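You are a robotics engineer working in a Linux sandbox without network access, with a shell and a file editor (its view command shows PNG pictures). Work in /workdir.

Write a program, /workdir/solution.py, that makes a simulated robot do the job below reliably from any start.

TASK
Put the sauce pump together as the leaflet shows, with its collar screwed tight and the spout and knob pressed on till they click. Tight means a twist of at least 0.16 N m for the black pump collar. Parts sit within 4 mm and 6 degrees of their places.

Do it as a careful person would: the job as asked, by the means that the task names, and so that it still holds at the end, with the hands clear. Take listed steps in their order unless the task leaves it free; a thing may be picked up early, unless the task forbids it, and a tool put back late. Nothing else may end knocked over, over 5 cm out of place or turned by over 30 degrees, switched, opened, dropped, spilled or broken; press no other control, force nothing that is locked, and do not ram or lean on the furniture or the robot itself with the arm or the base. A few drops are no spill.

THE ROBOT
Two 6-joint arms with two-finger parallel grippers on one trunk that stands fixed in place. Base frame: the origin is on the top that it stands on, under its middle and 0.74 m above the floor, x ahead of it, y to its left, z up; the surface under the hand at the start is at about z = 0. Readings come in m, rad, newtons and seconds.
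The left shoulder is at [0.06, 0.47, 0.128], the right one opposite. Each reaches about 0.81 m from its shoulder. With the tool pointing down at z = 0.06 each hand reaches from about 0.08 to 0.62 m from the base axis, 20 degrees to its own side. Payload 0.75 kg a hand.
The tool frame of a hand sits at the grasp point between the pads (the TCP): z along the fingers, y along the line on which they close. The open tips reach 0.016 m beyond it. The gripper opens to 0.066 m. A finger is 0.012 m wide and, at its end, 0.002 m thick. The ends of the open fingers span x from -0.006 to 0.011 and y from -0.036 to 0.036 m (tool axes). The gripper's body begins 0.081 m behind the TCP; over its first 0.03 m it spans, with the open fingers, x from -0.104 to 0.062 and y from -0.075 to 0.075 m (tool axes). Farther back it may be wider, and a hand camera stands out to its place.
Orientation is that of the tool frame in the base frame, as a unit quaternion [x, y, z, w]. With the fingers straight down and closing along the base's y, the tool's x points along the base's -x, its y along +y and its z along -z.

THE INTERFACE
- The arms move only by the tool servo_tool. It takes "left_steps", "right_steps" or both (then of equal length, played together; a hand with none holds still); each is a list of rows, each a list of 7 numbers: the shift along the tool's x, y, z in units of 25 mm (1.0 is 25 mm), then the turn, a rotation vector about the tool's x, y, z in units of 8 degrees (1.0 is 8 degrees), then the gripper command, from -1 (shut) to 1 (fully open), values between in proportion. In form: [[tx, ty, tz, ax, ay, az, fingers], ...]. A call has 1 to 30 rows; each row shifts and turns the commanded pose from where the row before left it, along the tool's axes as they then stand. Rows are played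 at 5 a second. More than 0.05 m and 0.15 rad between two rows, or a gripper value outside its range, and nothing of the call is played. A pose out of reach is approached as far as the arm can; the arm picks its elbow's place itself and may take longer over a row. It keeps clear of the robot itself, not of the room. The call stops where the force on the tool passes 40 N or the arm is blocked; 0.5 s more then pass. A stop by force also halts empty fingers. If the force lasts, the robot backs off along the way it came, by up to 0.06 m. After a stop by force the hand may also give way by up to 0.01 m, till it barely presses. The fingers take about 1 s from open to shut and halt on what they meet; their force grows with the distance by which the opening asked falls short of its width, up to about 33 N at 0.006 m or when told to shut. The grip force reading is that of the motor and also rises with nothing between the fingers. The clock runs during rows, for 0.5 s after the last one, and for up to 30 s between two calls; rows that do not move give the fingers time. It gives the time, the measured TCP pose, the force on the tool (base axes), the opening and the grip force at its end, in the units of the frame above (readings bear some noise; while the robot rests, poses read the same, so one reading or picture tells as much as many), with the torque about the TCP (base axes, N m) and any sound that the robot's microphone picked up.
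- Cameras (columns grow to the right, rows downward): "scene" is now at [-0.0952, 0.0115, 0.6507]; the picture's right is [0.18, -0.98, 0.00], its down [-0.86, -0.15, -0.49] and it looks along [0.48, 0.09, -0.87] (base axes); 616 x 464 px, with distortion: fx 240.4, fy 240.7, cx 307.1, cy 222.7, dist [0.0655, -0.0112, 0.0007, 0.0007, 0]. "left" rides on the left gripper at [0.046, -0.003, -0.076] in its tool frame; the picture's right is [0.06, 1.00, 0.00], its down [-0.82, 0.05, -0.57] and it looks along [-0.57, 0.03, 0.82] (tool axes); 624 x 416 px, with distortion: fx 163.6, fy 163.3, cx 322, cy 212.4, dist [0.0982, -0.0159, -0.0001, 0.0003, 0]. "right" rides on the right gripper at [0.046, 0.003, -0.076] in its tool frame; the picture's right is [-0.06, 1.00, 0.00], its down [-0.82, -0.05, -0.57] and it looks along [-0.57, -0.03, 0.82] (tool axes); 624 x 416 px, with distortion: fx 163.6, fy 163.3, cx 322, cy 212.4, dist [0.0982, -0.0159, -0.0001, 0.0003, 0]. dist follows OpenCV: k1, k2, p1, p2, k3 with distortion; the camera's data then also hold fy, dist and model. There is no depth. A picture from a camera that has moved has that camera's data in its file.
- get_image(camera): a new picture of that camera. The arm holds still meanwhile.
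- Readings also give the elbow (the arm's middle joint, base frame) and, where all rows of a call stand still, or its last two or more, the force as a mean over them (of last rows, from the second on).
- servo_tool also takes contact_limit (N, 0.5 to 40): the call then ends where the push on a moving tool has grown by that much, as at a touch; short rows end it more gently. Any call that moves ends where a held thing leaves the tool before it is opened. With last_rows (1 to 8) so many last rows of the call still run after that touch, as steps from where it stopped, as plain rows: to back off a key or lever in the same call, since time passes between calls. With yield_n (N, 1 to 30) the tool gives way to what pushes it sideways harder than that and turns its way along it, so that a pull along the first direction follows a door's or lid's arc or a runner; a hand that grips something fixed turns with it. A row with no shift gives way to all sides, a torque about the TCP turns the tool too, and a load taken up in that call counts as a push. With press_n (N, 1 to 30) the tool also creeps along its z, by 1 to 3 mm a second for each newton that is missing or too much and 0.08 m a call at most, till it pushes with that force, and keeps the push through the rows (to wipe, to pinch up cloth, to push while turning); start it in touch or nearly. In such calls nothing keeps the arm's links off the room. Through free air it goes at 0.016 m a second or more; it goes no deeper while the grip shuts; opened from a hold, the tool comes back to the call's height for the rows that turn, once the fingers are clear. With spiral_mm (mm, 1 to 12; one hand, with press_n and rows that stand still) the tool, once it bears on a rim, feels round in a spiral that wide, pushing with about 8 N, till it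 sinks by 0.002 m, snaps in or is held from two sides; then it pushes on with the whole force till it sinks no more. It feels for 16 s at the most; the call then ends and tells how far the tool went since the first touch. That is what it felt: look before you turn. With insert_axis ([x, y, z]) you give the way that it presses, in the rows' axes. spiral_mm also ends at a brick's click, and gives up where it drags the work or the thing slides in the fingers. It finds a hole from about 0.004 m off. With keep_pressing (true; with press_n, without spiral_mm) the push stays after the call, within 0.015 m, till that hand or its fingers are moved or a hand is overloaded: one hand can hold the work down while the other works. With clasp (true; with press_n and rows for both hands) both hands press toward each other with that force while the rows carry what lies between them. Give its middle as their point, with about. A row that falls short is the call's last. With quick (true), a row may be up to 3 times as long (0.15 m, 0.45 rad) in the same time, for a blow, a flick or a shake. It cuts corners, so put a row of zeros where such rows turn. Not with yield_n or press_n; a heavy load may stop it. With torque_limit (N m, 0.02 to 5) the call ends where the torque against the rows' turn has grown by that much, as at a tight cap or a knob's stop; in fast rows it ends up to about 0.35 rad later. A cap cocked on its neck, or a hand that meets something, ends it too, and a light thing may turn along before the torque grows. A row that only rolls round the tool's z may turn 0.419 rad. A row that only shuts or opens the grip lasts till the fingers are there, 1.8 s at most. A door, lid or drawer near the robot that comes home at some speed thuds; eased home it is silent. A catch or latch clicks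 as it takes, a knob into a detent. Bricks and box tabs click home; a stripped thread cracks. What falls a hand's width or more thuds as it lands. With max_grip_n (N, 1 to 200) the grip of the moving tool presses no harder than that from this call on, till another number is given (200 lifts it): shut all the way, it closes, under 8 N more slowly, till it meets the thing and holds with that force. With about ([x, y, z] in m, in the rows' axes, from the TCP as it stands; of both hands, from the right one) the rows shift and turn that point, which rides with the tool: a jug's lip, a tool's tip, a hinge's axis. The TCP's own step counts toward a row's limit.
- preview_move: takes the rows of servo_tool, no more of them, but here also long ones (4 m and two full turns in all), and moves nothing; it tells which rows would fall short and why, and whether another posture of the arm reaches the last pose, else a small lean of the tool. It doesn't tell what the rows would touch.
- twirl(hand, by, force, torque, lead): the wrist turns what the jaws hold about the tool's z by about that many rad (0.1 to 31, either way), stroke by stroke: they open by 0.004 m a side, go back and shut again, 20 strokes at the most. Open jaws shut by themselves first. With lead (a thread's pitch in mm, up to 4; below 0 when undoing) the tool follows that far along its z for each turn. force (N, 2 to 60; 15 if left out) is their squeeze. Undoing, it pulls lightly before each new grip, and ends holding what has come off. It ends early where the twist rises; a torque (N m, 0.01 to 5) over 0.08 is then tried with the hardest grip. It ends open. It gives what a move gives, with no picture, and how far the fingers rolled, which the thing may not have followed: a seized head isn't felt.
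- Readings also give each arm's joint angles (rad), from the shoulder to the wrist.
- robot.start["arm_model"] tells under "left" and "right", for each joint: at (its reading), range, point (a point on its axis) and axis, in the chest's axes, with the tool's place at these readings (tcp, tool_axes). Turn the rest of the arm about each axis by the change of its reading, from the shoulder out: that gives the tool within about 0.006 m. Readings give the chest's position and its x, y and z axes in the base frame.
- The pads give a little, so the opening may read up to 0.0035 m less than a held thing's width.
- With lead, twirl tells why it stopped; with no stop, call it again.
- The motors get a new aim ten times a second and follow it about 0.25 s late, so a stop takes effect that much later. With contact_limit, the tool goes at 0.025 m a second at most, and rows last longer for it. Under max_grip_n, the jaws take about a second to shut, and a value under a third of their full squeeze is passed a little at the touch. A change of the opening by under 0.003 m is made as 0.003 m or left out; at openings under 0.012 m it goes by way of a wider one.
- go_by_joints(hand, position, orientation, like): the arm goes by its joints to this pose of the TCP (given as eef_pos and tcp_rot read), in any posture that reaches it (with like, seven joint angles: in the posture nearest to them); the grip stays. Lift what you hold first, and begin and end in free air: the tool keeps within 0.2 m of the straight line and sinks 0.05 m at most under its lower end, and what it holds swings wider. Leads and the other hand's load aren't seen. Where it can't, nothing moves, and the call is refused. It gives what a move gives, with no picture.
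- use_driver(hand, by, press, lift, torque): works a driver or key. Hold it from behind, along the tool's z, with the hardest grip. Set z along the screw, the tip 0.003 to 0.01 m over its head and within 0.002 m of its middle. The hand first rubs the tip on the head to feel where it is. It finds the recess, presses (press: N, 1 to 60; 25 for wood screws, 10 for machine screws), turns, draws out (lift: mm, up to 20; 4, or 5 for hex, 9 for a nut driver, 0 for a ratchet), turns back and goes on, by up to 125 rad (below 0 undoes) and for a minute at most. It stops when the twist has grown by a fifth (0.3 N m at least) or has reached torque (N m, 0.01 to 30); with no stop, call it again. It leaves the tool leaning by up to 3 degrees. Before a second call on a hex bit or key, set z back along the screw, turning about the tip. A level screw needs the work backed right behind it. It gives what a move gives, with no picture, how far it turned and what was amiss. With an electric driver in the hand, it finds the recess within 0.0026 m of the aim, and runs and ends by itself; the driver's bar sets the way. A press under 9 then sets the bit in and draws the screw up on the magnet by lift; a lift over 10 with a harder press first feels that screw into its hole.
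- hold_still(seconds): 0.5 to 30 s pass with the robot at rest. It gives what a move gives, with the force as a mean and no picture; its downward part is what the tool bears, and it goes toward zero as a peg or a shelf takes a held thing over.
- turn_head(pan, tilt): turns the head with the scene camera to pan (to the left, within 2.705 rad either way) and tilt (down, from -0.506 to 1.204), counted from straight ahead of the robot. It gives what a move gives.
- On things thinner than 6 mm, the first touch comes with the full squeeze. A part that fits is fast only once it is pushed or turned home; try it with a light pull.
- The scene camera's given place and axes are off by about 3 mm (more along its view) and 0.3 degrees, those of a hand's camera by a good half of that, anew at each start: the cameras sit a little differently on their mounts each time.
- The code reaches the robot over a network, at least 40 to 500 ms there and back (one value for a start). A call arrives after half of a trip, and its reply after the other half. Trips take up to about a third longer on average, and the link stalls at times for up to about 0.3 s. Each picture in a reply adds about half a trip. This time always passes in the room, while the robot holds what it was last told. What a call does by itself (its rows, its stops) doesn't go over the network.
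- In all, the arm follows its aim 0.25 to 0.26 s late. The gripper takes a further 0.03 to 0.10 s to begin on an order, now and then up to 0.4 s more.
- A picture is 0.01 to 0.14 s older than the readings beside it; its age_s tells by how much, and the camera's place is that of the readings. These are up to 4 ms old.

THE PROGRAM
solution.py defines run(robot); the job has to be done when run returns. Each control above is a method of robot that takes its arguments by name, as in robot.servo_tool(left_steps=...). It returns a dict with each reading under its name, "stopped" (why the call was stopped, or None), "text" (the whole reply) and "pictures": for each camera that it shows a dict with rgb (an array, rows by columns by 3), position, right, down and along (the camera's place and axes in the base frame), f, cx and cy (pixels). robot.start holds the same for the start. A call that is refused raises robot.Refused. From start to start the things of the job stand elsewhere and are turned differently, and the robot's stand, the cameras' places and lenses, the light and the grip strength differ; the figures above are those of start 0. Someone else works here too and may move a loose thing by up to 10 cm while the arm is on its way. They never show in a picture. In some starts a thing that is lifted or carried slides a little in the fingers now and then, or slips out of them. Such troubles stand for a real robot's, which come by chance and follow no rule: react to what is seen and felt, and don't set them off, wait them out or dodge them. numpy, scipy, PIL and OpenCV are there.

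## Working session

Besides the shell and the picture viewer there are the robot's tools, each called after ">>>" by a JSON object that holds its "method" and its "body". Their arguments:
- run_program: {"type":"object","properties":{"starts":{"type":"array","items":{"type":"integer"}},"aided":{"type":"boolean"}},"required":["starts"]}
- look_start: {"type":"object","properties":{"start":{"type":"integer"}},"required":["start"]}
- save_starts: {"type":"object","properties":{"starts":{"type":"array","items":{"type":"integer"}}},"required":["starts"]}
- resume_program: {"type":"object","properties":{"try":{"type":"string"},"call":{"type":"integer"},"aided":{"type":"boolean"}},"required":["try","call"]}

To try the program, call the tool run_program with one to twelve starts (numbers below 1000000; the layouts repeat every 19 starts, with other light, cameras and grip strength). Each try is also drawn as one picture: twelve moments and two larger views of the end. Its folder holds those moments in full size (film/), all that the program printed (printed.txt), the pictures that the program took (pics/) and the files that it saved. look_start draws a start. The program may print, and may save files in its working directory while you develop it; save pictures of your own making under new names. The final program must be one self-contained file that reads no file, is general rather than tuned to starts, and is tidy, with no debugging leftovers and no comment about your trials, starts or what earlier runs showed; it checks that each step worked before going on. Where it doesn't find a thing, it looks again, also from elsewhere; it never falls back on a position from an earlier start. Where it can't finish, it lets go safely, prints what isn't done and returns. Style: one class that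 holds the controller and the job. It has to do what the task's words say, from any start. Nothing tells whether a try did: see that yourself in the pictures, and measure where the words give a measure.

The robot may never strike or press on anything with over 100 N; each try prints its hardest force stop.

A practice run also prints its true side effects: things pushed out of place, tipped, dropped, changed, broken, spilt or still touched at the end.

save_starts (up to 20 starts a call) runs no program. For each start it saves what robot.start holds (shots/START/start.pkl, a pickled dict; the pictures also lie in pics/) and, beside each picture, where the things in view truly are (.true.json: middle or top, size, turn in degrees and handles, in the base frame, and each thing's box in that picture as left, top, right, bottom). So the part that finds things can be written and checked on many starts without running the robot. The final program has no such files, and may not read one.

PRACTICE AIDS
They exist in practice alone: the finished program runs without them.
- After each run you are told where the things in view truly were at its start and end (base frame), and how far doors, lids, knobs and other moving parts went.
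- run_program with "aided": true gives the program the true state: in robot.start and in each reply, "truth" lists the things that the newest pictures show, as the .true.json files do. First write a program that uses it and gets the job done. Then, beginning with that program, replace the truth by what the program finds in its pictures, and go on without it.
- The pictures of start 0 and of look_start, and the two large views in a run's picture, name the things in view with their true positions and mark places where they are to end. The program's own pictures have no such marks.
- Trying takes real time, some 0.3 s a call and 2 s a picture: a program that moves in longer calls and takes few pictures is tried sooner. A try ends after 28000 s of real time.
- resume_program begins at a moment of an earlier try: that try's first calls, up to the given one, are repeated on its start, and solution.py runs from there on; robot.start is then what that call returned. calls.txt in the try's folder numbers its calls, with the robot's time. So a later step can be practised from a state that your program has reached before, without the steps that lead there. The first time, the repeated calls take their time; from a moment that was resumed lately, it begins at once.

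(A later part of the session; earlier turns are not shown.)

```bash
cd /workdir && ls && ls src dev && wc -l src/*.py && cat dev/build.sh && cat src/a_base.py
```

```text
dev
pics
runs
shots
solution.py
src
start0
dev:
a.txt
build.sh
c1.py
c2.py
c3.py
c4.py
c5.py
core.py
dbg.py
dim.json
e1.py
e2.py
e3.py
e4.py
ed.py
f0.pkl
f1.pkl
f10.pkl
f11.pkl
f12.pkl
f13.pkl
f14.pkl
f15.pkl
f16.pkl
f17.pkl
f18.pkl
f2.pkl
f3.pkl
f4.pkl
f5.pkl
f6.pkl
f7.pkl
f8.pkl
f9.pkl
kin.py
lib0.py
m0.png
m1.png
m2.png
m3.png
m4.png
ov.py
s0.png
s1.png
s1.py
s10.png
s11.png
s12.png
s13.png
s14.png
s15.png
s16.png
s17.png
s18.png
s2.png
s2.py
s3.png
s4.png
s5.png
s6.png
s7.png
s8.png
s9.png
sheet.py
t1.py
t2.py
t3.py
t4.py
t5.py
t6.py
t7.py
tab.py
tools.py
v.png
v2.png
vis.py
x1.py
x2.py

src:
a_base.py
b_shapes.py
c_job.py
d_filter.py
e_vision.py
f_motion.py
g_plan.py
h_steps.py
  155 src/a_base.py
  311 src/b_shapes.py
   40 src/c_job.py
  130 src/d_filter.py
  250 src/e_vision.py
  142 src/f_motion.py
   74 src/g_plan.py
   89 src/h_steps.py
 1191 total
#!/bin/bash
# build.sh [extra files]: concatenates src (+ extras) into solution.py; dev/core.py is always the plain build
cd /workdir
cat src/*.py > dev/core.py
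cat src/*.py "$@" > solution.py
python3 -c "import ast;ast.parse(open('/workdir/solution.py').read())"
"""Assemble the sauce pump: body into the well, then lid, plunger, collar, spout and knob.

The parts are found by fitting edge models to the pictures. One Kalman filter holds the places of
the parts and the errors of the arms and cameras, so that every picture also calibrates the arms.
Lengths are in metres, but the tables of shapes are in millimetres. Poses are 4 x 4 matrices.
"""
from types import SimpleNamespace as Bag

import cv2
import numpy as np
from scipy.spatial.transform import Rotation

MM = 0.001
DEG = np.pi / 180
UP = np.array([0.0, 0.0, 1.0])

# ---------------------------------------------------------------------------------------- poses


def frame(place=(0, 0, 0), axes=None):
    pose = np.eye(4)
    pose[:3, 3] = place
    if axes is not None:
        pose[:3, :3] = axes
    return pose


def turn(axis, angle):
    """Rotation matrix about the x (0), y (1) or z (2) axis."""
    matrix = np.eye(3)
    a, b = (axis + 1) % 3, (axis + 2) % 3
    matrix[a, a] = matrix[b, b] = np.cos(angle)
    matrix[b, a] = np.sin(angle)
    matrix[a, b] = -matrix[b, a]
    return matrix


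def twist(six):
    return frame(six[:3], cv2.Rodrigues(np.array(six[3:], float))[0])


def untwist(pose):
    return np.r_[pose[:3, 3], Rotation.from_matrix(pose[:3, :3]).as_rotvec()]


def inverse(pose):
    return frame(-pose[:3, 3] @ pose[:3, :3], pose[:3, :3].T)


def mapped(pose, points):
    return points @ pose[:3, :3].T + pose[:3, 3]


def shifted(pose, by):
    return frame(pose[:3, 3] + by, pose[:3, :3])


def between(a, b, share):
    step = untwist(inverse(a) @ b)
    return a @ twist(step * share)


def adjoint(pose):
    """Maps a small motion in the pose's own axes to one about the base frame's origin."""
    axes = pose[:3, :3]
    return np.block([[axes, np.cross(pose[:3, 3], axes.T).T], [np.zeros((3, 3)), axes]])


def yaw_of(pose):
    return np.arctan2(pose[1, 0] - pose[0, 1], pose[0, 0] + pose[1, 1])


def lean_of(pose):
    return np.arccos(np.clip(pose[2, 2], -1, 1))


def wrapped(angle):
    return (angle + np.pi) % (2 * np.pi) - np.pi


def pointing(heading, tilt):
    """Tool axes: fingers down but tilted toward the heading, the camera looking that way too."""
    return turn(2, heading) @ turn(1, np.pi - tilt)


def spread(shift, angle):
    """Standard deviations of a pose, from millimetres and degrees (one value or three of each)."""
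    return np.r_[np.broadcast_to(shift, 3) * MM, np.broadcast_to(angle, 3) * DEG]


# ----------------------------------------------------------------------------------------- arms

SIDE = {"left": 1, "right": -1}
SHOULDER = {hand: np.array([0.06, 0.47 * side, 0.128]) for hand, side in SIDE.items()}
UPPER_ARM, FOREARM, HAND = np.array([0.06, 0.0, 0.3]), 0.3, 0.2
LOWEST = np.array([-2.2, -1.6, 0.42, -2.6, 0.25, -2.98])
HIGHEST = np.array([2.2, 1.15, 2.95, 2.6, 2.12, 2.98])
FULL_OPENING = 0.066


def chain(hand, joints):
    """The tool's pose, a point on each joint's axis, and these axes."""
    side, shoulder = SIDE[hand], SHOULDER[hand]
    waist = turn(2, -side * joints[0])
    elbow = shoulder + waist @ turn(1, joints[1]) @ UPPER_ARM
    forearm = waist @ turn(1, joints[1] + joints[2] - np.pi / 2)
    wrist = elbow + FOREARM * forearm[:, 0]
    rolled = forearm @ turn(0, -side * joints[3])
    axes = rolled @ turn(1, joints[4] + np.pi / 2) @ turn(2, -side * joints[5])
    return (frame(wrist + HAND * axes[:, 2], axes),
            np.array([shoulder, shoulder, elbow, wrist, wrist, wrist]),
            np.array([-side * UP, waist[:, 1], waist[:, 1], -side * forearm[:, 0], rolled[:, 1],
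                      -side * axes[:, 2]]))


def solve(hand, pose, slack=0.0):
    """Joint angles for a tool pose (elbow up, wrist bent down), or None where it is out of range."""
    side, upper = SIDE[hand], np.linalg.norm(UPPER_ARM)
    wrist = pose[:3, 3] - HAND * pose[:3, 2] - SHOULDER[hand]
    span = np.linalg.norm(wrist)
    if not 0.05 < span < upper + FOREARM:
        return None
    heading, crank = np.arctan2(wrist[1], wrist[0]), np.arctan2(UPPER_ARM[0], UPPER_ARM[2])
    shoulder = (np.arccos(wrist[2] / span) - crank
                - np.arccos((upper ** 2 + span ** 2 - FOREARM ** 2) / (2 * upper * span)))
    elbow = crank + np.arccos((span ** 2 - upper ** 2 - FOREARM ** 2) / (2 * upper * FOREARM))
    rest = ((turn(2, heading) @ turn(1, shoulder + elbow - np.pi / 2)).T
            @ pose[:3, :3] @ turn(1, -np.pi / 2))
    joints = np.array([-side * heading, shoulder, elbow, -side * np.arctan2(rest[1, 0], -rest[2, 0]),
                       np.arccos(np.clip(rest[0, 0], -1, 1)), -side * np.arctan2(rest[0, 1], rest[0, 2])])
    give = slack * np.array([1, 1, 3, 3, 2, 1])
    return joints if np.all(joints > LOWEST - give) and np.all(joints < HIGHEST + give) else None


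def weight_torques(hand, joints, load):
    """The torque that gravity puts on each joint, with a load (kg) in the fingers."""
    tool, points, axes = chain(hand, joints)
    shoulder, elbow, wrist = points[1:4]
    masses = np.array([0.8, 0.32, 0.41, 0.12, 0.6 + load])
    centres = np.array([shoulder + 0.7 * (elbow - shoulder), elbow + 0.35 * (wrist - elbow),
                        elbow + 0.8 * (wrist - elbow), wrist + 0.05 * tool[:3, 2],
                        wrist + (0.069 + 0.22 * load) / masses[4] * tool[:3, 2]])
    arms = centres[None] - points[:, None]
    moments = arms[..., 0] * axes[:, 1:2] - arms[..., 1] * axes[:, :1]
    return 9.81 * (moments * np.triu(np.ones((6, 5)), -1)) @ masses


def servo_offset(hand, joints, load, ways):
    """How far each motor's aim must lie from its joint, against sag and friction, moving these ways."""
    torques = weight_torques(hand, joints, load)
    sag = torques * [0, 0.0028, 0.0023, 0.011, 0.006, 0]
    friction = np.abs(torques) * [0, 0.0014, 0.001, 0, 0, 0] + [0.0007, 0.004, 0.004, 0.0028, 0.0038, 0.0018]
    return ways * friction - sag
```

```bash
cd /workdir && cat src/b_shapes.py src/c_job.py
```

```text
# --------------------------------------------------------------------------------------- shapes

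BARREL_X, RISER_X = -31, 31


def outline(half_x, half_y, z, cut=3):
    return [line for side in (-1, 1) for line in (
        ((cut - half_x, side * half_y, z), (half_x - cut, side * half_y, z)),
        ((side * half_x, cut - half_y, z), (side * half_x, half_y - cut, z)))]


def corners(half_x, half_y, low, high):
    return [((x, y, low), (x, y, high)) for x in (-half_x, half_x) for y in (-half_y, half_y)]


def circle(radius, z, count, x=0):
    return [(x + radius * np.cos(a), radius * np.sin(a), z) for a in np.arange(count) * 2 * np.pi / count]


def sheet(x, rise):
    """A point of the leaflet's face, which leans back."""
    return x, -92 + 153.5 * rise, 2 + 262 * rise


def box(low, high):
    """A convex solid as rows of (outward normal, offset)."""
    return np.c_[np.r_[np.eye(3), -np.eye(3)], np.r_[high, np.negative(low)]]


def edge_points(model, eye, count):
    """Points on a model's edges as seen from eye (in its frame), count for each stretch of edge,
    and the step from each point to the next."""
    ends = list(model.lines)
    for a, b, radius in model.tubes:
        along = (b - a) / np.linalg.norm(b - a)
        out = eye - a - along * ((eye - a) @ along) + 1e-9
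        near = min(radius / np.linalg.norm(out), 0.999)
        out /= np.linalg.norm(out)
        across = np.cross(along, out) * np.sqrt(1 - near ** 2)
        ends += [np.array([a, b]) + radius * (near * out + side * across) for side in (-1, 1)]
    ends = np.reshape(ends, (-1, 2, 3))
    steps = np.repeat((ends[:, 1] - ends[:, 0]) / count, count, axis=0)
    points = np.repeat(ends[:, 0], count, axis=0) + steps * np.tile(np.arange(count) + 0.5, len(ends))[:, None]
    angles = (np.arange(4 * count) + 0.5) * np.pi / (2 * count)
    round_ = np.c_[np.cos(angles), np.sin(angles), 0 * angles]
    return (np.vstack([points] + [(x, 0, z) + radius * round_ for x, z, radius in model.rings]),
            np.vstack([steps] + [np.cross(UP, round_) * radius * np.pi / (2 * count) for *_, radius in model.rings]))


def blocked(model, points, eye, skin=0.0004):
    """Whether the model's solids stand between each point and the eye (all in its frame)."""
    ray = eye - points + 1e-10
    hidden = np.zeros(len(points), bool)

    def radius_at(share, x):
        return np.hypot(points[:, 0] + share * ray[:, 0] - x, points[:, 1] + share * ray[:, 1])

    def through_solid(enter, leave):
        hit = enter < leave
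        for x, radius in model.holes:
            hit &= np.maximum(radius_at(enter, x), radius_at(leave, x)) > radius + skin
        return hit

    for block in model.blocks:
        rate = ray @ block[:, :3].T
        share = (block[:, 3] - skin - points @ block[:, :3].T) / rate
        hidden |= through_solid(np.where(rate < 0, share, 0).max(1), np.where(rate > 0, share, 1).min(1))
    for x, low, high, radius in model.drums:
        caps = (np.array([[low + skin], [high - skin]]) - points[:, 2]) / ray[:, 2]
        enter, leave = caps.min(0).clip(0), np.minimum(caps.max(0), 1)
        nearest = -((points[:, 0] - x) * ray[:, 0] + points[:, 1] * ray[:, 1]) / (ray[:, :2] ** 2).sum(1)
        hidden |= through_solid(enter, leave) & (radius_at(nearest.clip(enter, leave), x) < radius - skin)
    return hidden


def clearance(model, points):
    """A lower bound on each point's distance from the model's solids (points in its frame)."""
    gaps = [(points @ block[:, :3].T - block[:, 3]).max(1) for block in model.blocks]
    gaps += [np.maximum(np.hypot(points[:, 0] - x, points[:, 1]) - radius,
                        np.maximum(low - points[:, 2], points[:, 2] - high))
             for x, low, high, radius in model.drums]
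    return np.min(gaps, axis=0)


def skin_points(model):
    """Points all over a model's surface, to test its clearance from other things."""
    points = [edge_points(model, eye, 7)[0] for eye in np.eye(3)[:2]]
    points += [circle(radius, z, 8, x) for x, low, high, radius in model.drums for z in (low, high)]
    points += [[(x, y, z) for x in (block[0, 3], -block[3, 3]) for y in (block[1, 3], -block[4, 3])
                for z in (block[2, 3], -block[5, 3])] for block in model.blocks]
    points = np.vstack(points)
    return points[np.unique(np.round(points / 0.008), axis=0, return_index=True)[1]]


def shape(lines=(), rings=(), posts=(), tubes=(), blocks=(), drums=(), holes=(), spots=(), period=360,
          vivid=False, blur=0.25):
    """A model for the cameras and for keeping clear.

    Edges: lines, rings (x, z, radius), and the outlines of tubes (end, end, radius) and posts.
    Solids: blocks, drums and posts (x, bottom, top, radius), pierced by holes (x, radius).
    Spots: (colour, 1 or -1 for present or absent, points); a vivid thing is known by them.
    The shape repeats after period degrees, and its edges are true to blur millimetres.
    """
    tubes = [*tubes, *(((x, 0, low), (x, 0, high), radius) for x, low, high, radius in posts)]
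    model = Bag(lines=np.reshape(lines, (-1, 2, 3)) * MM, rings=np.reshape(rings, (-1, 3)) * MM,
                tubes=[(np.array(a) * MM, np.array(b) * MM, radius * MM) for a, b, radius in tubes],
                blocks=[block * [1, 1, 1, MM] for block in blocks],
                drums=np.reshape([*drums, *posts], (-1, 4)) * MM, holes=np.reshape(holes, (-1, 2)) * MM,
                spots=[(colour, sign, np.array(points) * MM) for colour, sign, points in spots],
                period=period * DEG, vivid=vivid, blur=blur * MM)
    model.skin = skin_points(model)
    return model


SHAPES = {
    "well": shape(
        lines=outline(72.6, 50, 95, 5) + outline(74.2, 51.4, 0, 5) + corners(73.2, 50.7, 12, 88),
        blocks=[box((71.9, -50.7, 0), (73.2, 50.7, 95)), box((-73.2, -50.7, 0), (-71.9, 50.7, 95)),
                box((-73.2, 49.4, 0), (73.2, 50.7, 95)), box((-73.2, -50.7, 0), (73.2, -49.4, 95)),
                box((-73.2, -50.7, 0), (73.2, 50.7, 5))],
        spots=[("red", 1, [(x, y, z) for x in (-36, 0, 36) for y in (-53, 53) for z in (41, 66)]),
               ("blue", -1, [(x, y, 20) for x in (-40, 40) for y in (-20, 20)])],
        period=180, blur=0.4),
    "body": shape(
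        lines=outline(52, 18, 11.5) + outline(52, 18, 0),
        rings=[(BARREL_X, 114, 10.9), (BARREL_X, 113.5, 14.6), (RISER_X, 113, 5.3)],
        posts=[(BARREL_X, 12, 102, 14.8), (RISER_X, 12, 102, 7.1), (RISER_X, 102, 113, 5.3)],
        blocks=[box((-52, -18, 0), (52, 18, 12))], drums=[(BARREL_X, 102, 113.5, 14.6)],
        spots=[("dark", 1, circle(4, 114, 4, BARREL_X))]),
    "lid": shape(
        lines=outline(78, 55.5, 10.3),
        rings=[(BARREL_X, 24, 21.5), (BARREL_X, 24, 15.5), (BARREL_X, 10.3, 21.5), (RISER_X, 10.3, 8.4)],
        blocks=[box((-78, -55.5, 8), (78, 55.5, 10.3))], drums=[(BARREL_X, 8, 24, 21.5)],
        holes=[(BARREL_X, 15.5), (RISER_X, 8.4)],
        spots=[("plain", 1, [(x, y, 10.5) for x in (-62, 5, 58) for y in (-38, 38)] + [(58, 0, 10.5)])]),
    "plunger": shape(
        rings=[(0, 61.5, 11.2), (0, 76.8, 11.2), (0, 144, 3.2)],
        posts=[(0, 61.5, 76.8, 11.2), (0, 77, 134, 5.5), (0, 134, 144, 3.2)], drums=[(0, 0, 61.5, 9.5)],
        spots=[("plain", 1, [(0, 0, 145)])], period=0),
    "collar": shape(
        rings=[(0, 0, 20.3), (0, 19.5, 20.3)], posts=[(0, 0, 19.5, 20.3)], holes=[(0, 6.5)],
        spots=[("dark", 1, circle(14, 20, 6)), ("dark", -1, circle(33, 8, 8)), ("red", -1, circle(8, 20, 3)),
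               ("blue", -1, circle(8, 20, 3))],
        period=0, vivid=True),
    "spout": shape(
        rings=[(0, 27.5, 9.5), (0, 0, 9.5)], posts=[(0, 0, 27.5, 9.5)],
        tubes=[((10, 0, 22.5), (60, 0, 22.5), 4.4)],
        blocks=[box((9, -3.3, 19.2), (68, 3.3, 25.8)), box((68, -4, 2), (84, 4, 22))]),
    "knob": shape(
        rings=[(0, 15.2, 19.2), (0, 26.2, 19.2)], posts=[(0, 15.2, 26.2, 19.2), (0, 0, 15.2, 10.5)],
        spots=[("red", 1, circle(13, 28, 6)), ("red", -1, circle(33, 15, 8))], period=0, vivid=True),
    "holder": shape(
        lines=outline(60, 35, 33.4) + outline(60, 35, 0) + corners(60, 35, 2, 31),
        blocks=[box((-60, -35, 0), (60, 35, 33.6)), box((50, -8, 33), (58, 8, 52))],
        spots=[("blue", 1, [(x, y, 34) for x in (-50, -10, 45) for y in (-26, 26)])], vivid=True, blur=0.4),
    "leaflet": shape(
        lines=[(sheet(x, rise), sheet(x + 103, rise)) for x in (-208, -104, 0, 104) for rise in (0, 1)]
        + [(sheet(x, rise), sheet(x, rise + 0.33)) for x in (-210, 210) for rise in (0, 0.33, 0.67)],
        blocks=[np.r_[box((-210, -96, 0), (210, 96, 264)), [[0, -0.863, 0.505, 80]]]],
        spots=[("bright", 1, [sheet(x, rise) for x in (-195, -100, 0, 100, 195) for rise in (0.06, 0.3, 0.6, 0.96)])],
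        vivid=True, blur=2),
    "stand": shape(
        blocks=[box((-220, y - 55, 0), (-20, y + 55, 45)) for y in (-470, 470)]
        + [box((-40, y - 100, 0), (160, y + 100, 15)) for y in (-470, 470)]
        + [box((-5, y - 65, 0), (125, y + 65, 90)) for y in (-470, 470)],
        drums=[(0, 0, 45, 53), (0, 45, 100, 38)] + [(2 - 0.26 * z, z, z + 110, 31) for z in (100, 200, 300, 400)]),
}

# The +y finger with the jaws shut, in the tool frame: its blade and its knuckle as convex hulls,
# and the edges of it that the hand's camera sees against the table.
FINGER_HULLS = [
    np.array([(7, 0, 16.5), (-3, 0, 16.5), (7, 2, 16.5), (-19, 6.8, -58), (18.5, 5.6, -38),
              (18, 24, -42), (-19, 24, -58)]) * MM,
    np.array([(x, y, z) for y in (6.3, 24.5) for x, z in
              ((18.5, -39), (25, -44), (28, -49), (28, -56), (19, -78), (-15, -60), (-15, -85))]) * MM]
FINGER_EDGES = np.array([((7, 0.36, 16.5), (-3, 0.36, 16.5)), ((-3.5, 0.94, 14), (-14, 2.05, -35)),
                         ((8.23, 2.6, 15), (12.94, 11, -7))])
SHAPES.update(dict.fromkeys(SIDE, shape(
    lines=[(line + [0, FULL_OPENING / 2 / MM, 0]) * [1, side, 1] for line in FINGER_EDGES for side in (-1, 1)])))
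# Balls (x, y, z, radius) that enclose a finger, and the rest of the hand.
FINGER_BALLS = np.array([(x, y, z, radius) for z, y, radius, xs in (
    (15, 1.2, 1.5, (-3, 2, 7)), (8, 2.5, 2.5, (-3, 2, 7)), (0, 4, 3.5, (-4, 2, 8)), (-10, 6.5, 5, (-4, 8)),
    (-22, 9.5, 7, (-5, 9)), (-36, 13, 9, (-6, 11)), (-52, 16, 11, (-8, 5, 18)), (-70, 16, 12, (-8, 12)))
    for x in xs]) * MM
HAND_BALLS = np.array([(x, y, -97, 18) for x in (-18, 18) for y in (-60, -30, 0, 30, 60)]
                      + [(48, 0, -80, 15), (-50, 0, -112, 24), (-80, 0, -106, 27), (0, 0, -135, 38),
                         (0, 0, -175, 40)]) * MM


def arm_balls(hand, tool, joints, opening):
    """Balls that enclose the fingers, the hand and the arm, in the base frame."""
    finger = FINGER_BALLS + [0, opening / 2, 0, 0]
    balls = np.vstack([finger, finger * [1, -1, 1, 1], HAND_BALLS])
    balls[:, :3] = mapped(tool, balls[:, :3])
    shoulder, elbow, wrist = chain(hand, joints)[1][1:4]
    links = np.vstack([np.linspace(wrist, elbow, 8), np.linspace(elbow, shoulder, 7)[1:5]])
    return np.vstack([balls, np.c_[links, [0.045, 0.045, 0.04, 0.03, 0.03, 0.035, 0.045, 0.05] + [0.05] * 4]])


# ------------------------------------------------------------------------------------- pictures


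def picture(camera, data):
    """A picture with what the edge and colour tests need, and the camera's pose as it is read."""
    rgb = data["rgb"].astype(np.float32)
    left, _, right = np.linalg.svd(np.c_[data["right"], data["down"], data["along"]])
    return Bag(eye=camera + " eye", balls=np.zeros((0, 4)), rgb=rgb, tones=16 * np.sqrt(rgb + 6), read=frame(data["position"], left @ right),
               focal=(float(data["f"]), float(data.get("fy", data["f"]))), centre=(float(data["cx"]), float(data["cy"])),
               lens=[float(k) for k in data.get("dist", np.zeros(5))], mask=np.zeros(rgb.shape[:2], np.uint8), maps={})


def pixels(view, points):
    """Where points in the camera's frame show in the picture."""
    flat = points[..., :2] / np.maximum(points[..., 2:], 0.002)
    x, y = flat[..., 0], flat[..., 1]
    square = np.minimum(x * x + y * y, 5.3)
    k1, k2, p1, p2 = view.lens[:4]
    scale = 1 + square * (k1 + k2 * square) + 2 * (p1 * y + p2 * x).clip(-0.01, 0.01)
    return np.stack([(x * scale + p2 * square) * view.focal[0] + view.centre[0],
                     (y * scale + p1 * square) * view.focal[1] + view.centre[1]], -1)


def sample(image, places, blend=cv2.INTER_LINEAR, outside=0.0):
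    """The image's values at an array of pixel places."""
    count = places.size // 2
    grid = np.zeros((-(-count // 1024) * 1024, 2), np.float32)
    grid[:count] = places.reshape(-1, 2).clip(-9999, 9999)
    values = cv2.remap(image, grid.reshape(-1, 1024, 2), None, blend, borderValue=(outside,) * 4)
    return values.reshape(len(grid), -1)[:count].reshape(places.shape[:-1] + image.shape[2:])


def finger_mask(view, mount, opening):
    """Marks the pixels that a hand's own fingers and body cover."""
    mask = np.zeros_like(view.mask)
    share = np.linspace(0, 1, 20)[:, None]
    for side in (-1, 1):
        for hull in FINGER_HULLS:
            points = mapped(inverse(mount), (hull + [0, opening / 2, 0]) * [1, side, 1])
            rim = cv2.convexHull((points[:, :2] / np.maximum(points[:, 2:], 0.004)).astype(np.float32))
            rim = (rim * (1 - share) + np.roll(rim, -1, axis=0) * share).reshape(-1, 2)
            cv2.fillPoly(mask, [pixels(view, np.c_[rim, np.ones(len(rim))]).round().astype(np.int32)], 1)
    mask[int(view.centre[1] + 1.1 * view.focal[1]):] = 1
    return cv2.dilate(mask, np.ones((5, 5), np.uint8))


def colour_map(view, colour):
    """From -1 (surely not) to 1 (surely) for each pixel."""
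    if colour not in view.maps:
        red, green, blue = np.moveaxis(cv2.GaussianBlur(view.rgb, (0, 0), 0.7), 2, 0)
        value = np.maximum(np.maximum(red, green), blue)
        usual = np.percentile(value[view.mask == 0], 65)
        if colour == "plain":
            level = 2 - cv2.morphologyEx(np.sqrt(value), cv2.MORPH_GRADIENT, np.ones((3, 3))) * 2.5
            level = np.minimum(level, (value / usual - 0.5) * 8)
        else:
            level = {"red": ((red - green) / (red + 15) - 0.31) * 10, "blue": ((blue - red) / (blue + 15) - 0.27) * 8,
                     "dark": (0.53 - value / usual) * 9, "bright": (blue / usual - 0.85) * 6}[colour]
        view.maps[colour] = (level.clip(-1, 1) * (view.mask == 0)).astype(np.float32)
    return view.maps[colour]


def edge_field(view, blur):
    """Blurred edge strength as a vector of twice the edge's angle: clutter cancels out in it."""
    if blur not in view.maps:
        tones = cv2.GaussianBlur(view.tones, (0, 0), 0.6)
        dx, dy = (cv2.Sobel(tones, cv2.CV_32F, *order, scale=0.125) for order in ((1, 0), (0, 1)))
        field = np.dstack([(dx * dx - dy * dy).mean(2), (2 * dx * dy).mean(2)])
        field *= ((view.mask == 0) / (np.linalg.norm(field, axis=2) + 9))[..., None]
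        view.maps[blur] = cv2.GaussianBlur(field, (0, 0), blur)
    return view.maps[blur]


def edge_match(view, blur, places, normals):
    field = sample(edge_field(view, blur), places)
    x, y = normals[..., 0], normals[..., 1]
    return field[..., 0] * (x * x - y * y) + field[..., 1] * 2 * x * y


def edge_peaks(view, places, normals, reach):
    """Offsets and weights of the best edges that cross each normal, within reach pixels."""
    offsets = np.arange(-np.ceil(reach) - 1, np.ceil(reach) + 1.1, 0.5)
    line = places[:, None] + offsets[:, None] * normals[:, None]
    aside = 1.2 * normals[:, None, ::-1] * [1, -1]
    tones = sum(sample(view.tones, line + k * aside, cv2.INTER_CUBIC) for k in (-1, 0, 1)) / 3
    slope = np.sqrt(((tones[:, 2:] - tones[:, :-2]) ** 2).mean(2))
    covered = sample(view.mask, line[:, 1:-1], cv2.INTER_NEAREST, 1) > 0
    before, here, after = slope[:, :-2], slope[:, 1:-1], slope[:, 2:]
    peak = (here > before) & (here >= after) & ~covered[:, :-2] & ~covered[:, 2:]
    where = offsets[2:-2] + peak * 0.25 * (before - after) / np.minimum(before - 2 * here + after, -1e-6)
    weights = peak * here ** 2 / (here ** 2 + 9) * np.sqrt(here / (here + 25))
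    best = np.argsort(-weights, axis=1)[:, :6]
    return np.take_along_axis(where, best, 1), np.take_along_axis(weights, best, 1)


def nearest_edges(peaks, offsets, width):
    """The offset of the edge near each expected offset, and how sure it is (0 to 1)."""
    where, weights = peaks
    pull = weights * np.exp(-0.5 * ((where - offsets[:, None]) / width) ** 2)
    total = pull.sum(1)
    return (pull * where).sum(1) / (total + 1e-9), total / (total + 0.08)


def distinct(keys, scores, apart, count):
    """The indices of the best scores whose keys lie this far apart."""
    order, chosen = np.argsort(-scores), []
    while len(order) and len(chosen) < count:
        chosen.append(order[0])
        order = order[np.linalg.norm(keys[order] - keys[order[0]], axis=1) > apart]
    return chosen


# ------------------------------------------------------------------------------------------ job

PAD = np.array([2, 0, 10]) * MM


def part(mass, grip, width, opening, tilt, base, seat, entry, clear, lift=30, swing=0):
    """A part, in millimetres and degrees, but kilograms for its mass.

    It is taken at grip, where it is this wide, best with the tool at this tilt; swing is the cost of a grip
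    in which its weight swings it. It belongs at seat in the frame of base. Its fit begins entry above
    the seat, it is clear of the pump from clear above it, and of its first place when raised by lift.
    """
    return Bag(mass=mass, grip=np.array(grip) * MM, width=width * MM, opening=opening * MM, tilt=tilt * DEG,
               base=base, seat=frame(np.array(seat) * MM), entry=entry * MM, clear=clear * MM, lift=lift * MM,
               swing=swing)


PARTS = {
    "body": part(0.15, (BARREL_X, 0, 95), 29.6, 48, 15, "well", (0, 0, 5), 14, 92, swing=1),
    "lid": part(0.1, (BARREL_X, 0, 19.5), 43, 64, 15, "body", (0, 0, 82), 24, 33, swing=1),
    "plunger": part(0.03, (0, 0, 122), 11, 32, 25, "body", (BARREL_X, 0, 12), 102, 103, lift=45),
    "collar": part(0.02, (0, 0, 12), 41, 62, 25, "body", (BARREL_X, 0, 108), 8, 50),
    "spout": part(0.03, (0, 0, 15), 19, 38, 20, "body", (RISER_X, 0, 102), 12, 14),
    "knob": part(0.02, (0, 0, 21), 39, 60, 25, "plunger", (0, 0, 134), 11, 12),
}
THINGS = ("well", "holder", "leaflet", *PARTS)
STOWED = {"plunger": frame((-0.030, 0, 0.006)), "spout": frame((0.020, 0, 0.034))}
EYES = {camera: camera + " eye" for camera in (*SIDE, "scene")}

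# What is unknown of an arm: its stand, its joints' offsets, their flex under load, and the rest (wobble).
ARM_ERRORS = np.r_[spread(3.5, 0.4), np.array([1.2, 1.2, 1.5, 2.8, 2.8, 2.5]) * DEG,
                   0, 0.005, 0.01, 0.03, 0.03, 0, spread(0.5, 0.15)]
SLIDE = spread((3, 0.5, 4), (3, 8, 6))
NUDGE = spread((8, 8, 0), (0, 0, 6))
STANDOFF = 0.055
# Where a hand looks round from (x, y to its own side, z, heading and tilt in degrees).
LOOKOUTS = [(0.2, 0.25, 0.3, -20, 0), (0.28, 0.16, 0.29, -100, 15), (0.3, 0.1, 0.28, -50, -5)]
SURE, FOUND = 0.5, 0.54
```

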